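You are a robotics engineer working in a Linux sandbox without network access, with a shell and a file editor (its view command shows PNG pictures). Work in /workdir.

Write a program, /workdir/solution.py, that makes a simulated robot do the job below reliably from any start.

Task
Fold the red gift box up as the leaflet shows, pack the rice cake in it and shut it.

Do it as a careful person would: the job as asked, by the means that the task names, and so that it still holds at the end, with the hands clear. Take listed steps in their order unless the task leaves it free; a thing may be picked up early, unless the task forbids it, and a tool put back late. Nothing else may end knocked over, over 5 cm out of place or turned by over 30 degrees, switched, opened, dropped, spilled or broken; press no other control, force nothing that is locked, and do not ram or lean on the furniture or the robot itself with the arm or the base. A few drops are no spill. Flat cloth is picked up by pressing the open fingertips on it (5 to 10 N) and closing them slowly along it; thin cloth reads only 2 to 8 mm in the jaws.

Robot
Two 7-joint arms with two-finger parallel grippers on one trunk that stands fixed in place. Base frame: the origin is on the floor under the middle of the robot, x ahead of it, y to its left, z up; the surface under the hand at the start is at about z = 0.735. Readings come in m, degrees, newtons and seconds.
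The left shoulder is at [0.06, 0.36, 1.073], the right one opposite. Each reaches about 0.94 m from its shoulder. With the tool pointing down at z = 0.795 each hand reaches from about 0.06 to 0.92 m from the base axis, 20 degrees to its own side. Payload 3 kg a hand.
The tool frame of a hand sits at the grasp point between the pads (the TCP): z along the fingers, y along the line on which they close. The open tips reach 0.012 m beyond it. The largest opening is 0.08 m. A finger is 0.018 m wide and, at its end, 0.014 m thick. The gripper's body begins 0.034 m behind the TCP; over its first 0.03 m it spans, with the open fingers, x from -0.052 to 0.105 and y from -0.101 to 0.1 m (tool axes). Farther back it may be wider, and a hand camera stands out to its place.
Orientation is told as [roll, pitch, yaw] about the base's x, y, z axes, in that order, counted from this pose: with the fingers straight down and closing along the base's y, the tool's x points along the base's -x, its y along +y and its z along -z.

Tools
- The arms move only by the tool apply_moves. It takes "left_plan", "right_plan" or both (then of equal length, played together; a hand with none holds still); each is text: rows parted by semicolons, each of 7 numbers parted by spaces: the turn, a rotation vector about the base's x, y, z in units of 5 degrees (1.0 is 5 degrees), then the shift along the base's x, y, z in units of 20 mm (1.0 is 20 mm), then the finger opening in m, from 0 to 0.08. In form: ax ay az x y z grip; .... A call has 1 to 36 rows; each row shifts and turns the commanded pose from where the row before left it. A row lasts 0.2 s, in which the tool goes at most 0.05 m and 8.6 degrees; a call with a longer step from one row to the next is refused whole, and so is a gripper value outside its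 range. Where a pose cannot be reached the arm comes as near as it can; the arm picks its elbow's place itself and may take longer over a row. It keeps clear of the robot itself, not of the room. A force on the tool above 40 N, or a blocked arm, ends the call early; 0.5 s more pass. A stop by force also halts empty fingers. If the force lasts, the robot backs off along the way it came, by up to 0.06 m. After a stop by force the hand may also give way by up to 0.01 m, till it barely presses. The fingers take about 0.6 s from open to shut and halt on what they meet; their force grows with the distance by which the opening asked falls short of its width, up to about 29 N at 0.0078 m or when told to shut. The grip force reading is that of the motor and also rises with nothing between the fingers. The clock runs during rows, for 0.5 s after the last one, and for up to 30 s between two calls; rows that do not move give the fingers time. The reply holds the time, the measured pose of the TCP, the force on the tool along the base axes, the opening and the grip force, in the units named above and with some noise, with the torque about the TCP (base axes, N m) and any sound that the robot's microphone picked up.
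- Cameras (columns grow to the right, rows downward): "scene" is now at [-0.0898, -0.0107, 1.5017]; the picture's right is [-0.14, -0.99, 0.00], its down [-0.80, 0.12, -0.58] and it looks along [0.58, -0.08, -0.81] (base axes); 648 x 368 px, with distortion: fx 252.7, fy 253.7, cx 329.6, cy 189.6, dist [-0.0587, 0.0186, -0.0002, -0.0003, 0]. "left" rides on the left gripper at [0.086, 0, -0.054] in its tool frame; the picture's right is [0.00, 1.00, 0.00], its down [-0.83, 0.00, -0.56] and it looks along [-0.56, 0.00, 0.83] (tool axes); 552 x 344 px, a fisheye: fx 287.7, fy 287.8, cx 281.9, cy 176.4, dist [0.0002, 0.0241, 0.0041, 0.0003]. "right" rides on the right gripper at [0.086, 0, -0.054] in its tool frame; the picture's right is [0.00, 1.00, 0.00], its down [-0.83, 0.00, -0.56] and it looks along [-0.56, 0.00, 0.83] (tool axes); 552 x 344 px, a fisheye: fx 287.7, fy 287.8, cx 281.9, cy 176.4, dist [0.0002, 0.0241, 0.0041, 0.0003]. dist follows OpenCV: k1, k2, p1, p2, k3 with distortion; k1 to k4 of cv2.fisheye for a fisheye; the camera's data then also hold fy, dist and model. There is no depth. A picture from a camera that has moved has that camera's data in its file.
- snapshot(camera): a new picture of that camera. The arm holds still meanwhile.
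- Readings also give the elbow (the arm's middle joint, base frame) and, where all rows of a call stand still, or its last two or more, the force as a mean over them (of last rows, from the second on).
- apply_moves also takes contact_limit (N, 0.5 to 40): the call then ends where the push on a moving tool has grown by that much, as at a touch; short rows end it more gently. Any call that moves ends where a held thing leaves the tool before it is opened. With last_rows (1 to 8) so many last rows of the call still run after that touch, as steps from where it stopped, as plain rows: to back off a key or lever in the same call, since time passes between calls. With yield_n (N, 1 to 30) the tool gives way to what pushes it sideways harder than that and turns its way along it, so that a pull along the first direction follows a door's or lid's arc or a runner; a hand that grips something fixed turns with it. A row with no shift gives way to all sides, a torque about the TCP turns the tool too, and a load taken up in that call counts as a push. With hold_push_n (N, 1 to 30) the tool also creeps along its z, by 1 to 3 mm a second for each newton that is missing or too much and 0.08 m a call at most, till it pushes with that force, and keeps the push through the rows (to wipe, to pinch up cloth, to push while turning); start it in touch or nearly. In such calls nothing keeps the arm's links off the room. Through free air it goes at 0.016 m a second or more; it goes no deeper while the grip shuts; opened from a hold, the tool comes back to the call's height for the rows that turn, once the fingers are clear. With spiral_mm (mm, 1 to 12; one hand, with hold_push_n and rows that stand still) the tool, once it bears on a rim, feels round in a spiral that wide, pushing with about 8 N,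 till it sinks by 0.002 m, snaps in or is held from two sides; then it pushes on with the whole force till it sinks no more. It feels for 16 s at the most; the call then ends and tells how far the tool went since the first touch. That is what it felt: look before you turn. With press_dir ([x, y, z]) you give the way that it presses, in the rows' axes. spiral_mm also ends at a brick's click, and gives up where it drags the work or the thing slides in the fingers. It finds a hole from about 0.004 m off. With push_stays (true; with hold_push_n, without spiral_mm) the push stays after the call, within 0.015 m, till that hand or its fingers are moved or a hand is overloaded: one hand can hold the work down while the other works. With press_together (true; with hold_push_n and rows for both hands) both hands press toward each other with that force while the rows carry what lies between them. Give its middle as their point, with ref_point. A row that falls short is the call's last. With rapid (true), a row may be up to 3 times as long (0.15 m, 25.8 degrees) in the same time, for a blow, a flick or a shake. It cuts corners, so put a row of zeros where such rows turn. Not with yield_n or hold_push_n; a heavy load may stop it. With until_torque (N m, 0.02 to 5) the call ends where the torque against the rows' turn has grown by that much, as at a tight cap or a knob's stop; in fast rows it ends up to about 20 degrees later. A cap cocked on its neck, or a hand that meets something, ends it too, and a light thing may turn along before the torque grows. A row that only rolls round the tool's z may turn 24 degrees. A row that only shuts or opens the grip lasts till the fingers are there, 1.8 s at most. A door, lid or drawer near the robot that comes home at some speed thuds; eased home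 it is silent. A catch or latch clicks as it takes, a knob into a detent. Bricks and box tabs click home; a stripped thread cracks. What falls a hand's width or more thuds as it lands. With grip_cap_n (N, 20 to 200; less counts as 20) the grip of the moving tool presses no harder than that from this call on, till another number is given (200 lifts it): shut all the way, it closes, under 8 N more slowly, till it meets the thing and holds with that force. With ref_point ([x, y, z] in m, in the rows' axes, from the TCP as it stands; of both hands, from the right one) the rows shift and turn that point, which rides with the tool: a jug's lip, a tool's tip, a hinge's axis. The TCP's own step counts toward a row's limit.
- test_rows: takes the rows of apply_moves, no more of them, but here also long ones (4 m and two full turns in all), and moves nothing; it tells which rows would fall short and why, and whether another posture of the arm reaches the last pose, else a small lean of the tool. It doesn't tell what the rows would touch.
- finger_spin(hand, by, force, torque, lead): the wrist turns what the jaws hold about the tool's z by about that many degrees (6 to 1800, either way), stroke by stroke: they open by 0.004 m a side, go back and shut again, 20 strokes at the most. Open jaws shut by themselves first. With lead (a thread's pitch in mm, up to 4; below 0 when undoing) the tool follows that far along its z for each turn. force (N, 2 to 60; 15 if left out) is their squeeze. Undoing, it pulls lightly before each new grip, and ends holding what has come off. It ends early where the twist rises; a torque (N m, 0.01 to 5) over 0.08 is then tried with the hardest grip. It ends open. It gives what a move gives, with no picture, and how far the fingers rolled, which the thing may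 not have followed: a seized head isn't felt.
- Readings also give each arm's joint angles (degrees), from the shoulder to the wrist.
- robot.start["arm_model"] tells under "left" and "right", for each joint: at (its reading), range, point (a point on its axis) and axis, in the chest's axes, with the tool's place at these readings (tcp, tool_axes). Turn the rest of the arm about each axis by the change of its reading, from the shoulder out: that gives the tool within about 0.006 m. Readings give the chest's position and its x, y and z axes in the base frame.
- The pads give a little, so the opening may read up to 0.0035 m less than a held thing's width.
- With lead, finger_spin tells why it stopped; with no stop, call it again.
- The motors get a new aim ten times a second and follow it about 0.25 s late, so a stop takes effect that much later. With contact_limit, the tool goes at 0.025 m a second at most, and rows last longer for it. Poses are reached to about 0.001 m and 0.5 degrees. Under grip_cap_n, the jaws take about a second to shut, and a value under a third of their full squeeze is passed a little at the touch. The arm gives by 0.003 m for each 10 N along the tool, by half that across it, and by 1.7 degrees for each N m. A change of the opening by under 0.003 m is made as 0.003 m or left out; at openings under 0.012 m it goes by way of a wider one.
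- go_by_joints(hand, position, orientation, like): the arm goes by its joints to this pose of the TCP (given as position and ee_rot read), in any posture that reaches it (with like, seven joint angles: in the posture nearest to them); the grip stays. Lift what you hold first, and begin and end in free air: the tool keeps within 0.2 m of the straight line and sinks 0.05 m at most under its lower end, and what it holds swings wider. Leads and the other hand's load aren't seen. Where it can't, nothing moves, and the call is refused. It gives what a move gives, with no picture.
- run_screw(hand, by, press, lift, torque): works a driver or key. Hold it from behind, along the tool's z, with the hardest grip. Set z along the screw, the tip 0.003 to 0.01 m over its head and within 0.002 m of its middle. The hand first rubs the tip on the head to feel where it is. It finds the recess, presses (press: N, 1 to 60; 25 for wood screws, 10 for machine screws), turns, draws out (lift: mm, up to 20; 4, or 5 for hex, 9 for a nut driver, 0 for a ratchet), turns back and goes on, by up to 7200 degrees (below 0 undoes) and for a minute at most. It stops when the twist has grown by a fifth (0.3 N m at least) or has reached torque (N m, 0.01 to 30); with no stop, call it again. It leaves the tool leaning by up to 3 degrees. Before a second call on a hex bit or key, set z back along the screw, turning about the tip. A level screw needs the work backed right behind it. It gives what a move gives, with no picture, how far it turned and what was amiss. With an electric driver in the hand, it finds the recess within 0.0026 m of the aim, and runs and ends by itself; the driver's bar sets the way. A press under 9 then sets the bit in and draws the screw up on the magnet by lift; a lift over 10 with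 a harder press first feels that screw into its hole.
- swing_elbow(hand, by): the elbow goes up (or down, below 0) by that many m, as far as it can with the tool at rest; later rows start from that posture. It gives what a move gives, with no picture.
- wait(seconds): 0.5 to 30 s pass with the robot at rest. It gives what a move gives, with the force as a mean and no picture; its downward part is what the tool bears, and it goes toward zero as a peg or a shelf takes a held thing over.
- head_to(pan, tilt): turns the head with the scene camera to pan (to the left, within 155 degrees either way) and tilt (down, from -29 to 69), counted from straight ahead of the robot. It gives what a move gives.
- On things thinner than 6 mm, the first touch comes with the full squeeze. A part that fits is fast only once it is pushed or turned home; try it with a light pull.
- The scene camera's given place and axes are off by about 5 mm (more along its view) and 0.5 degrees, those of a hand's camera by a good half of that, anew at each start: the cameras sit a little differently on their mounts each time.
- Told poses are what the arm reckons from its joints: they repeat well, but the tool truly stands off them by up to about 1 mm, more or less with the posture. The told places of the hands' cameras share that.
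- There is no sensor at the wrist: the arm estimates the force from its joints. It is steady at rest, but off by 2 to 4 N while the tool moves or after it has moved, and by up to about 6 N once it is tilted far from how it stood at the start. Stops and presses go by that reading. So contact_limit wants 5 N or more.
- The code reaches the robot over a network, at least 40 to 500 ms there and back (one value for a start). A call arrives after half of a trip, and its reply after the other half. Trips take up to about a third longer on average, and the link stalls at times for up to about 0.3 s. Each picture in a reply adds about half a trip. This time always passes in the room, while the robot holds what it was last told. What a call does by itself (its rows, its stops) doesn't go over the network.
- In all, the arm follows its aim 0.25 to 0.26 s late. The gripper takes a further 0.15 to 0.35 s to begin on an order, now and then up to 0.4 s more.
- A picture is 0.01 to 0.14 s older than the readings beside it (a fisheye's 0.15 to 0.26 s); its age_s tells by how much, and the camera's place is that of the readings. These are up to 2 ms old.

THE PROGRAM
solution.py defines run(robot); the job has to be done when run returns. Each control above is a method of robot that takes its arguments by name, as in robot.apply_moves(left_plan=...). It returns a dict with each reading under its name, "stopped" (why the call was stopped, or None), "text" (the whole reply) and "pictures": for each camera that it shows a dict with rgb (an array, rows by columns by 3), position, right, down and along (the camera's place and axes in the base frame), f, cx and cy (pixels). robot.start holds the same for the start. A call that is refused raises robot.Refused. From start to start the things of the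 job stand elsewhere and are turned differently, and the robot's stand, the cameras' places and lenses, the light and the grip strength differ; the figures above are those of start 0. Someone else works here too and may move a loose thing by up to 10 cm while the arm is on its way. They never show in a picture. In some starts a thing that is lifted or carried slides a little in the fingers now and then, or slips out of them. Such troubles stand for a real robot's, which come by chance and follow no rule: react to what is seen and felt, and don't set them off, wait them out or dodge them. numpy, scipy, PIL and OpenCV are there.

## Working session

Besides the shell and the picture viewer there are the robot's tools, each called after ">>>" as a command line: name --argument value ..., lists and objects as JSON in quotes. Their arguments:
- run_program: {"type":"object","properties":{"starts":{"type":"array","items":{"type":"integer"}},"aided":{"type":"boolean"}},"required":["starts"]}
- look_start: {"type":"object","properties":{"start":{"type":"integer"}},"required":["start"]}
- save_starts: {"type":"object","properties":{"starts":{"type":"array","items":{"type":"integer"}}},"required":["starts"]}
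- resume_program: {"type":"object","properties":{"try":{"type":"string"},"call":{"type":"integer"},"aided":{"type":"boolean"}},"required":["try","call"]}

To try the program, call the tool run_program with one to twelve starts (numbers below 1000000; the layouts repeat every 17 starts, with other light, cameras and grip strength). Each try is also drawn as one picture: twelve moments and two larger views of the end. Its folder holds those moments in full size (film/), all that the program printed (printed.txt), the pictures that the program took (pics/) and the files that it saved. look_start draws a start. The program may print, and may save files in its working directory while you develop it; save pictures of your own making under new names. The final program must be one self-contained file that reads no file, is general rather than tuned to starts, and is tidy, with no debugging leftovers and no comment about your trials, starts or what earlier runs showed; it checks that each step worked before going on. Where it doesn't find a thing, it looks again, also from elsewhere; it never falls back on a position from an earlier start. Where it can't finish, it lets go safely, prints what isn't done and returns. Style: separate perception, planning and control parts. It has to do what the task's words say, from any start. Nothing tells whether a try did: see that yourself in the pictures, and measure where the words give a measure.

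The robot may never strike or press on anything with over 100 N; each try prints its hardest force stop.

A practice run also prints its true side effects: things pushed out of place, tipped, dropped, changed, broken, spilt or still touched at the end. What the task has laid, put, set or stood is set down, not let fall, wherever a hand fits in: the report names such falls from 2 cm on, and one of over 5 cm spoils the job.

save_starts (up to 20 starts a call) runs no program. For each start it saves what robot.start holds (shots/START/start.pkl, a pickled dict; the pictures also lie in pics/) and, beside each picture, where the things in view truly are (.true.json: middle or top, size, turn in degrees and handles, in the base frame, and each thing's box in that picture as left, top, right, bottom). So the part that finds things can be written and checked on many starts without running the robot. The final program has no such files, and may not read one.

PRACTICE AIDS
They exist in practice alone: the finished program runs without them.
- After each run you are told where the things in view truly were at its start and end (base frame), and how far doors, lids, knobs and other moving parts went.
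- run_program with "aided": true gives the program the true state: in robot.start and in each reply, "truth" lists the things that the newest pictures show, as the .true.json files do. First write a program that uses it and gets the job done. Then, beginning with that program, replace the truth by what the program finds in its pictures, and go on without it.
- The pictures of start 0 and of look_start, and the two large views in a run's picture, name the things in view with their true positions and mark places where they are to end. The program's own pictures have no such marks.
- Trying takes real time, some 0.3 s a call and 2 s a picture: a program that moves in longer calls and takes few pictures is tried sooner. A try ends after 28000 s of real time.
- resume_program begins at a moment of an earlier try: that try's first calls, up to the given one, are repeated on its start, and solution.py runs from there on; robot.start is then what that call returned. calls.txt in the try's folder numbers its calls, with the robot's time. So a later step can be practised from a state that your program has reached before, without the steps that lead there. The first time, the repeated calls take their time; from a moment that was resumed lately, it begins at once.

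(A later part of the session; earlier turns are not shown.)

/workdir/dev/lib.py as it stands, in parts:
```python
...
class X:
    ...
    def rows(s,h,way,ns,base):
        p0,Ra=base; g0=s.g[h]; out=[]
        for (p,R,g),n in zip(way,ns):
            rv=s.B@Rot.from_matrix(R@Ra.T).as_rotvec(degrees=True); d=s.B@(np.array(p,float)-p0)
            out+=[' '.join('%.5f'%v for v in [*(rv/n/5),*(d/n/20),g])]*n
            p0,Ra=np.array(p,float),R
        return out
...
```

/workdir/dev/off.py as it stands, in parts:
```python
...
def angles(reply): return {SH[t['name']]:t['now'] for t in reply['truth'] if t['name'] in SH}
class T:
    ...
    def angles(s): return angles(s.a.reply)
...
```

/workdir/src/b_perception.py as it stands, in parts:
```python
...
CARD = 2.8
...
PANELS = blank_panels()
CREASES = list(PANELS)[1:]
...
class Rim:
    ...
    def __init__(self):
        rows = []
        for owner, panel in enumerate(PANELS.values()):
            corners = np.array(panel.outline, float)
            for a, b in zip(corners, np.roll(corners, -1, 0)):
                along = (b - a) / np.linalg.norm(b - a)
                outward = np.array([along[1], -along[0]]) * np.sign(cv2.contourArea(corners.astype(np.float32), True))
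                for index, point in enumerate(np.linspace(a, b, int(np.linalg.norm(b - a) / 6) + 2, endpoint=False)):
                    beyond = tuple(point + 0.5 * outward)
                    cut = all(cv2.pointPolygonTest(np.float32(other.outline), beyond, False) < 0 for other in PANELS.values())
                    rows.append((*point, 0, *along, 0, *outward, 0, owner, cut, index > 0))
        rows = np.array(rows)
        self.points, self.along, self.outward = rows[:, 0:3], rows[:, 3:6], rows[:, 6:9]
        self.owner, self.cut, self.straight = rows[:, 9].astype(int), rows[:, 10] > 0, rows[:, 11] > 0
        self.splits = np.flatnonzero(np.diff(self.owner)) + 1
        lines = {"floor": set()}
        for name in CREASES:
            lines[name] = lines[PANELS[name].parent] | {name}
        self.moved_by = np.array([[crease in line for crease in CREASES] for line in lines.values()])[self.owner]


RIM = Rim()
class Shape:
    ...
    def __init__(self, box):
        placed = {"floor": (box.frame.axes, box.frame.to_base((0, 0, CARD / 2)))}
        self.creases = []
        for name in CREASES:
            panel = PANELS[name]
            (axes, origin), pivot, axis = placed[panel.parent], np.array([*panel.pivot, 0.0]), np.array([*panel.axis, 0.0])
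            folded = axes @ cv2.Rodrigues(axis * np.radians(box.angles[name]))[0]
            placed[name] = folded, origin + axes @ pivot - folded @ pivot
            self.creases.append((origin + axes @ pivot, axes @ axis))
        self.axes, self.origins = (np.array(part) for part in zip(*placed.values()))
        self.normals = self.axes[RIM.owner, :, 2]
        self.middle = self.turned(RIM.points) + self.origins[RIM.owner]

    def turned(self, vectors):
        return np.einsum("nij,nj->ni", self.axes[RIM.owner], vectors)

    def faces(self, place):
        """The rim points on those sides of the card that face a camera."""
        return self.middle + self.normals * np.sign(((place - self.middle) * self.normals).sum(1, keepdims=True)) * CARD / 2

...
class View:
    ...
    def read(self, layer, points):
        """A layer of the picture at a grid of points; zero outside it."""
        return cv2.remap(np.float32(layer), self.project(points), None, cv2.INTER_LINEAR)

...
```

View /workdir/dev/a.png

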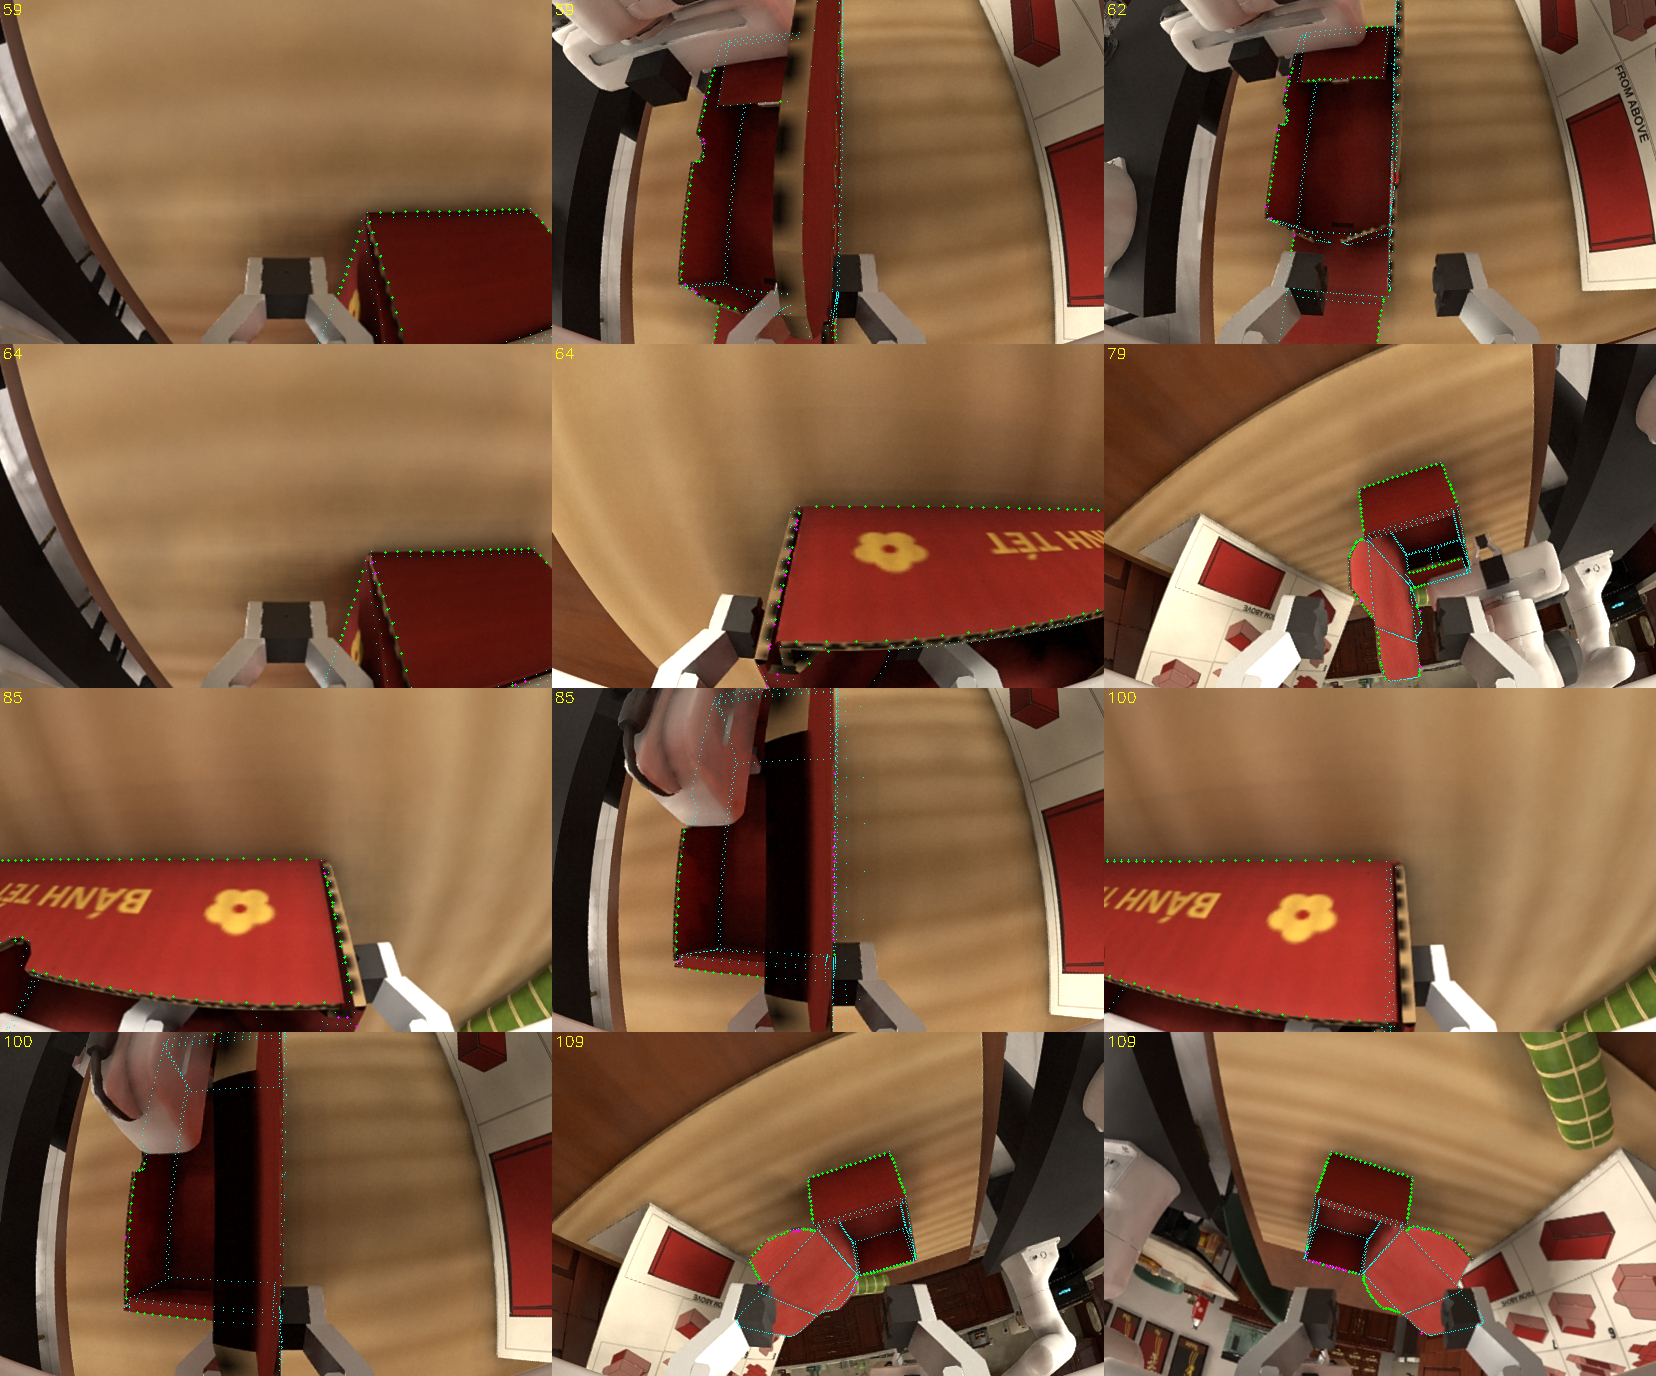

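```bash
cd /workdir && python3 - <<'E'
s=open('src/b_perception.py').read()
s=s.replace('''                    cut = all(cv2.pointPolygonTest(np.float32(other.outline), beyond, False) < 0 for other in PANELS.values())
                    rows.append((*point, 0, *along, 0, *outward, 0, owner, cut, index > 0))''','''                    joined = [max(owner, number) for number, other in enumerate(PANELS.values())
                              if cv2.pointPolygonTest(np.float32(other.outline), beyond, False) >= 0]
                    rows.append((*point, 0, *along, 0, *outward, 0, owner, max(joined, default=0), index > 0))''')
s=s.replace('''        self.owner, self.cut, self.straight = rows[:, 9].astype(int), rows[:, 10] > 0, rows[:, 11] > 0''','''        self.owner, self.joint, self.straight = rows[:, 9].astype(int), rows[:, 10].astype(int), rows[:, 11] > 0
        self.cut = self.joint == 0''')
s=s.replace('''        self.middle = self.turned(RIM.points) + self.origins[RIM.owner]
''','''        self.middle = self.turned(RIM.points) + self.origins[RIM.owner]
        mitres = np.tan(np.radians([0, *(min(box.angles[name], 100) for name in CREASES)]) / 2)[RIM.joint, None]
        self.inward = (self.normals - mitres * self.turned(RIM.outward)) * CARD / 2
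''')
s=s.replace("return self.middle + self.normals * np.sign(((place - self.middle) * self.normals).sum(1, keepdims=True)) * CARD / 2","return self.middle + self.inward * np.sign(((place - self.middle) * self.normals).sum(1, keepdims=True))")
open('src/b_perception.py','w').write(s)
E
python3 dev/v3.py runs/035_start{3,10,1,5,8,16} | cut -c1-120
```

```text
runs/035_start3 [ 0.9 -0.2 -0.5] 1497 [-0.6  1.   4.5 -0.6 -0.2  0.6] [-0.7  1.1  0.7 -0.1 -0.1  0. ] [ 2.3  2.9  4.9  0
 14 slide_forward.4    lr  [ 2.8  1.3 -0.1] 57 0.079 0.05s 
 19 fold_front_wall.3  lr  [-0.8  0.4 -0. ] 83 0.044 0.04s 
 27 fold_back_wall.5   r   [ 0.4  1.2 -0.4] 144 0.018 0.03s F+6
 30 carry.0            lr  [ 1.5 -1.2 -0.2] 171 0.032 0.06s 
 36 raise_side.6       r   [ 0.1  1.3 -0.3] 168 0.039 0.03s 
 39 let_go_front.1     lr  [ 0.5  0.7 -0. ] 172 0.031 0.05s ro-4
 47 set_gap.0          lr  [ 1.7 -2.1  0. ] 145 0.035 0.05s rfe+3 rbe-3
 54 swing_lid.0        slr [ 0.2 -0.2 -0.3] 334 0.050 0.07s rbe-3 ro-8
 59 bar_side.7         lr  [ 0.4 -2.8 -0.2] 77 0.056 0.06s rfe+5 ro+7
 62 let_go_lid.1       r   [-2.2  0.1  0.2] 52 0.096 0.02s ro+6
 64 roll_side.4        lr  [ 1.8 -2.9  0.2] 82 0.130 0.05s ri-5
 79 leave_side.2       r   [0.2 2.4 0.7] 84 0.042 0.02s 
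 82 lift_bar.1         lr  [ 0.3 -1.1  0.6] 108 0.063 0.03s ro+3
 85 roll_side.4        lr  [ 3.8  0.3 -0.4] 87 0.137 0.03s li+7 ri+3
100 clamp_side.1       slr [ 2.4 -0.6 -0.9] 144 0.118 0.04s li-5 ri-12
109 leave_side.2       rl  [ 1.1  0.7 -0.3] 167 0.042 0.03s ri-13
112 take_cake.5        l   [3.7 1.3 0.4] 94 0.019 0.02s li-3 ri-3
117 park.0             rl  [ 0.5  1.4 -0.7] 186 0.085 0.03s li-3 ri-4
123 set_lid.1          rl  [ 1.9 -1.1  0.2] 133 0.133 0.03s li+6 ri-10
128 fold_tuck.4        rl  [ 0.6 -1.5  0.5] 80 0.060 0.02s li+5 ri+5
134 let_go_lid.1       rl  [ 3.7 -0.4 -1.2] 61 0.117 0.03s 
139 fold_wing.5        rl  [ 3.  -0.6 -2.1] 73 0.105 0.03s T-3 lw-4 li+4 rw-4 ri+3
143 leave_side.2       lr  [ 1.3  0.2 -0.6] 156 0.151 0.03s T+8 li+5 ri-3
149 wings_in.0         l   [ 1.4  0.9 -0.2] 26 0.043 0.01s Lid+3 rw+3 ri-3
154 crease_lid.2       slr [ 1.  -0.6 -0.2] 235 0.173 0.04s T+3
158 hold_wall_top.2    lr  [-0.1  1.1 -0.7] 82 0.107 0.03s T+4 ri-3
164 take_ridge.2       lr  [ 0.7  3.7 -1.4] 59 0.065 0.02s T+5
169 lower_lid.2        l   [ 0.6  3.9 -1.1] 3 0.000 0.01s Lid-7
175 press_lid.4        slr [-0.3 -0.3  0.1] 189 0.205 0.04s ri+3
180 park.0             slr [ 0.4 -1.2  0.2] 300 0.181 0.04s ri-6
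runs/035_start10 [-0.2 -0.2  0.7] 1212 [ 2.8 -1.7  7.  -0.1  0.3 -0.2] [-0.5  1.5  4.8 -0.1 -0.1 -0.1] [ 3.2 -0.9  1.1 -
 14 slide_forward.4    lr  [ 1.7 -2.   0.6] 35 0.038 0.05s 
 19 fold_front_wall.3  lr  [-1.2  0.5  0.9] 61 0.034 0.04s 
 25 fold_back_wall.5   r   [ 2.2  0.  -0.2] 123 0.018 0.02s 
 28 carry.0            lr  [ 1.  -2.   0.3] 131 0.021 0.04s 
 36 raise_side.6       r   [0.7 1.4 0.6] 103 0.048 0.02s Lid+6 ro+10
 40 let_go_front.1     lr  [1.  0.6 0.7] 78 0.023 0.03s B-3 rfe-11 ro+6
 49 set_gap.0          lr  [-0.3 -0.8  0.1] 103 0.038 0.03s rfe+4
 56 swing_lid.0        slr [ 0.4 -0.6  0. ] 290 0.045 0.05s rbe-3
 61 bar_side.7         lr  [-0.7  0.1  0.2] 47 0.057 0.04s B+4 rbe-6
 64 let_go_lid.1       r   [ 5.  -0.9  0.1] 73 0.133 0.02s F-3 B+4 rfe+7 rbe+5 ro+15
 68 roll_side.4        lr  [0.2 0.3 0.9] 89 0.118 0.04s B+9 ri-10
 79 leave_side.2       r   [1.2 1.9 0.4] 76 0.039 0.02s ri-4
 82 lift_bar.1         lr  [2.4 2.1 0.1] 44 0.074 0.03s lfe-3
 85 roll_side.4        lr  [0.6 0.6 0.6] 76 0.150 0.03s B-5
103 clamp_side.1       slr [ 3.  -0.   0.1] 134 0.114 0.05s li+9
110 leave_side.2       rl  [-0.2 -0.   0.6] 156 0.030 0.03s ri-3
113 take_cake.5        l   [-0.4 -0.5  0.4] 101 0.068 0.02s ri-5
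118 park.0             rl  [ 0.5 -0.4  0.3] 142 0.056 0.04s li-9
126 set_lid.1          rl  [-1.3 -1.2  0.2] 117 0.083 0.04s ri-5
136 fold_tuck.4        rl  [-1.6  2.9  0.8] 46 0.051 0.04s T-11 li+5
143 let_go_lid.1       rl  [ 0.1 -1.2  0.6] 70 0.094 0.04s li+3 ri-5
148 fold_wing.5        rl  [-0.4 -1.  -0.4] 85 0.092 0.04s li-8
152 leave_side.2       lr  [ 0.2  1.9 -0.1] 126 0.106 0.04s T-6 li+5
158 wings_in.0         l   [ 0.6 -0.9  0.1] 16 0.050 0.02s T-3 li+6 rw-4
164 crease_lid.2       slr [1.6 0.8 0.3] 261 0.134 0.06s li-5
170 hold_wall_top.2    lr  [-0.4  0.9 -0.8] 67 0.084 0.04s T+11 li-4 ri-7
174 take_ridge.2       lr  [-0.8  1.1 -0.1] 60 0.067 0.04s li-6 ri-3
179 lower_lid.2        l   [-1.5  0.1  0.2] 11 0.000 0.02s li+9
181 tuck_in.0          slr [ 0.8  0.4 -0.6] 124 0.110 0.06s T-5 ri-3
runs/035_start1 [ 1.2 -0.1  0.2] 1440 [ 0.5  0.1 -2.8  0.1  0.4  0.1] [ 0.6 -1.1 -1.7 -0.  -0.1  0.4] [ 0.1  1.9 -0.1  0
 13 slide_forward.4    lr  [ 2.4 -0.2  0.5] 62 0.048 0.10s 
 18 fold_front_wall.3  lr  [-0.2 -0.2  0.2] 78 0.039 0.08s F+4
 25 fold_back_wall.5   r   [1.1 0.1 0.1] 159 0.022 0.04s 
 28 carry.0            lr  [ 1.5 -0.5 -0.1] 147 0.018 0.06s 
 36 raise_side.6       r   [ 0.7  0.8 -0.4] 164 0.034 0.03s 
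 41 let_go_front.1     lr  [-0.6  1.3 -0.2] 162 0.033 0.06s B-3 rbe-4 ro-3
 48 set_gap.0          lr  [ 0.1 -0.4  0.2] 152 0.039 0.06s 
 55 swing_lid.0        slr [-0.1  0.6  0. ] 404 0.064 0.08s ro-8
 60 bar_side.7         lr  [ 0.  -0.5 -0.1] 74 0.037 0.07s rbe+3
 63 let_go_lid.1       r   [ 0.6 -2.1  0.1] 69 0.042 0.03s ro+14
 67 roll_side.4        lr  [ 1.1 -0.1  0.6] 84 0.108 0.08s ri-8
 86 leave_side.2       r   [1.3 4.6 0.3] 95 0.037 0.03s rfe+4
 89 lift_bar.1         lr  [-0.8 -0.5  0. ] 106 0.050 0.06s F-16 lfe-18 rbe-6 ri+6
 92 roll_side.4        lr  [-0.2  0.6  1.8] 12 0.206 0.06s F-3 B+5 rfe-5
110 clamp_side.1       slr [ 0.4  1.2 -0.3] 91 0.091 0.08s li-3 rbe-6
117 leave_side.2       rl  [3.4 5.8 5.1] 24 0.314 0.05s F+4 B+4 lbe+4 lo-4 rbe+6 ro-9 ri-5
120 take_cake.5        l   [ 3.4  1.6 -1.7] 1 0.321 0.04s F-3 lbe+6 rbe+5 ri-4
125 park.0             rl  [1.4 1.3 0.4] 233 0.059 0.05s ro-5 ri+5
129 take_open_lid.2    slr [-0.2  1.1 -0. ] 247 0.126 0.07s lo+4
runs/035_start5 [ 1.1 -1.  -0. ] 1466 [-0.9 -2.1  0.4  0.3 -0.   0.1] [ 0.6 -2.   2.6 -0.   0.2  0.3] [-1.2  1.1  3.6 -0
 14 slide_forward.4    lr  [ 1.5  2.4 -0.5] 62 0.073 0.09s 
 19 fold_front_wall.3  lr  [-0.1 -0.8  0.5] 70 0.036 0.07s 
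 25 fold_back_wall.5   r   [0.6 0.9 0.1] 108 0.012 0.04s F-6
 28 carry.0            lr  [ 0.7 -0.8  0.2] 143 0.027 0.07s B-3
 33 raise_side.6       r   [ 0.1  0.3 -0. ] 157 0.041 0.03s rfe+3
 36 let_go_front.1     lr  [ 0.4  0.7 -0.2] 164 0.027 0.06s B-3 rfe-4 rbe+6
 42 set_gap.0          lr  [ 1.2 -0.7 -0. ] 123 0.032 0.06s B+3 rfe-4 rbe+6
 49 swing_lid.0        slr [ 1.3 -1.  -0.2] 363 0.054 0.08s lfe-3 rfe-4
 54 bar_side.7         lr  [ 0.3 -1.6 -0.4] 70 0.030 0.06s rbe+9 ro+7
 57 let_go_lid.1       r   [-0.6 -0.8 -0.2] 77 0.048 0.03s rfe+3 ro+12
 59 roll_side.4        lr  [ 1.7 -2.   0.6] 83 0.082 0.08s B-3 rfe-6 rbe+5 ro-3
 78 leave_side.2       r   [ 0.   1.5 -0.4] 81 0.078 0.02s F+3
 81 lift_bar.1         lr  [-1.4 -2.3 -0.3] 104 0.038 0.04s F-21 lfe-8
 84 roll_side.4        lr  [-1.4 -1.3 -0.9] 34 0.000 0.04s B-4 rfe-3 rbe+3
102 clamp_side.1       slr [-0.9 -2.6 -0.4] 93 0.105 0.05s B-3 li-4
111 leave_side.2       rl  [ 0.9 -0.7 -0.3] 266 0.071 0.04s rfe+3
115 take_cake.5        l   [-2.4 -0.5 -0.3] 48 0.125 0.03s B-14 li+5 rfe-4
120 park.0             rl  [-0.  -1.4 -0.2] 254 0.074 0.05s li+4 rfe+5 rbe+3
127 set_lid.1          rl  [-0.6 -4.   0. ] 187 0.037 0.05s li+8 rfe+4 rbe+5
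133 fold_tuck.4        rl  [-0.2 -0.8 -0.4] 53 0.033 0.05s F+6 li+6 rfe-13 rbe-3 ro+4
139 let_go_lid.1       rl  [ 0.   0.2 -0.6] 130 0.082 0.06s F-3 li-7 rbe-8
145 fold_wing.5        rl  [ 1.2 -0.  -1.1] 77 0.125 0.05s Lid-3 rfe+10 rw-6 ro+8
149 leave_side.2       lr  [ 2.1 -4.2 -0.5] 166 0.095 0.05s F-3 B+4 lw+5 rfe+9 rbe+9 rw-14
156 wings_in.0         l   [-5.2  1.3 -0.3] 10 0.022 0.03s F-6 B+8 Lid+9 li+7 rw+8
158 wings_in.0         slr [ 2.   0.7 -0.4] 175 0.136 0.07s B+3 Lid-4 li+3 rfe-5 rbe-4
runs/035_start8 [-1.  -1.1 -0.7] 1391 [ 2.3  0.6  6.4 -0.5  0.5 -0. ] [-2.8 -1.7 -2.1 -0.4  0.3  0.3] [ 0.8 -1.   1.3 -0
 14 slide_forward.4    lr  [ 1.   2.3 -0.6] 36 0.023 0.09s 
 19 fold_front_wall.3  lr  [-3.1 -0.2 -0.1] 72 0.038 0.07s 
 26 fold_back_wall.5   r   [ 0.5  0.7 -0.5] 123 0.011 0.04s F-4
 29 carry.0            lr  [-0.7 -1.8  0. ] 147 0.032 0.06s 
 36 raise_side.6       r   [-0.9  0.7 -0. ] 158 0.036 0.03s rfe+3
 39 let_go_front.1     lr  [-1.9  0.  -0. ] 171 0.024 0.06s B-3 rfe-4
 46 set_gap.0          lr  [-2.2  0.4 -0. ] 135 0.033 0.05s rfe-6 rbe+4
 53 swing_lid.0        slr [-1.3 -0.6 -0.4] 364 0.062 0.08s rfe-3 rbe-5 ro-10
 58 bar_side.7         lr  [-1.4  0.8 -0.4] 48 0.043 0.06s B+3 rfe+4 rbe-9
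 61 let_go_lid.1       r   [ 1.4 -1.9 -0.6] 52 0.395 0.03s B-11 rfe-5 ro+6
 63 roll_side.4        slr [-1.9  0.7  0.3] 139 0.083 0.09s 
runs/035_start16 [-0.5 -0.2 -0.2] 1398 [ 2.3 -3.8  4.3  0.   0.4  0. ] [-0.4  3.  -0.9 -0.2  0.3 -0.3] [ 1.6 -2.   5.1 -
 15 slide_forward.4    lr  [ 2.1 -0.1  0.4] 44 0.042 0.06s 
 20 fold_front_wall.3  lr  [-1.5  0.4 -0. ] 71 0.040 0.06s 
 25 fold_back_wall.5   r   [1.2 1.4 0.3] 49 0.055 0.02s F+5 B+15
 28 carry.0            lr  [-1.  -2.2  0.4] 125 0.022 0.04s 
 33 raise_side.6       r   [-0.5  2.1  0.3] 129 0.046 0.03s rbe-3
 38 let_go_front.1     lr  [-0.4  1.3  0.3] 172 0.027 0.04s B-3 rfe-5
 45 set_gap.0          lr  [-0.7 -1.6  0.3] 119 0.032 0.07s 
 52 swing_lid.0        slr [-0.4  0.3  0.2] 330 0.045 0.07s rbe-3 ro-9
 57 bar_side.7         lr  [-0.3 -0.6  0.7] 76 0.047 0.06s F+3 ro-4
 60 let_go_lid.1       r   [ 1.  -1.9  0.9] 44 0.117 0.02s F+3 ro-4
 62 roll_side.4        lr  [-0.2 -0.   0.7] 81 0.122 0.06s B+6 ri-3
 76 latch_side.0       slr [-0.9  1.2  0.6] 109 0.096 0.06s lo+4 ri-3
```

```bash
cd /workdir; ls; ls src dev runs | head -150; wc -l src/*.py
```

```text
dev
pics
runs
shots
solution.py
src
start0
dev:
a.png
a_control_old2.py
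a_control_old3.py
b.png
b.sh
build.py
c_plan_old.py
c_plan_old2.py
c_plan_old3.py
c_plan_old4.py
data.py
e10.py
e11.py
e12.py
e13.py
e14.py
e15.py
e2.py
e3.py
e4.py
e5.py
e6.py
e7.py
e8.py
e9.py
go.py
k1.py
k2.py
kin.py
kin2.py
kinrobot.py
l7.py
lg.py
lib.py
log.jsonl
m1.png
m2.png
model.py
mont.py
o1.py
o2.py
off.py
p1.py
p2.py
r1.py
r10.py
r11.py
r12.py
r13.py
r2.py
r3.py
r4.py
r5.py
r6.py
r7.py
r8.py
r9.py
reach.py
real.py
rect.py
replay.py
s1.py
sync.py
t1.py
t2.py
t3.py
v1.py
v2.py
v3.py
v4.py
x.py
y.py
z.png
zone.py

runs:
002_start1
003_start1
004_start1
005_start2
006_start2
007_start2
008_start2
009_start1
010_start1
011_start1
012_start1
013_start1
014_start16
015_start16
016_start16
017_start16
018_start1
019_start1
020_start1
021_start1
022_start1
023_start1
024_start1
025_start1
026_start1
027_start0
027_start2
027_start7
028_start1
028_start16
028_start2
028_start6
029_start16
030_start0
030_start1
030_start16
030_start2
030_start6
031_start0
032_start12
032_start16
032_start5
032_start8
033_start16
034_start12
034_start16
034_start5
034_start8
035_start1
035_start10
035_start16
035_start3
035_start5
035_start8

src:
a_control.py
b_perception.py
c_plan.py
  346 src/a_control.py
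  287 src/b_perception.py
  433 src/c_plan.py
 1066 total
```

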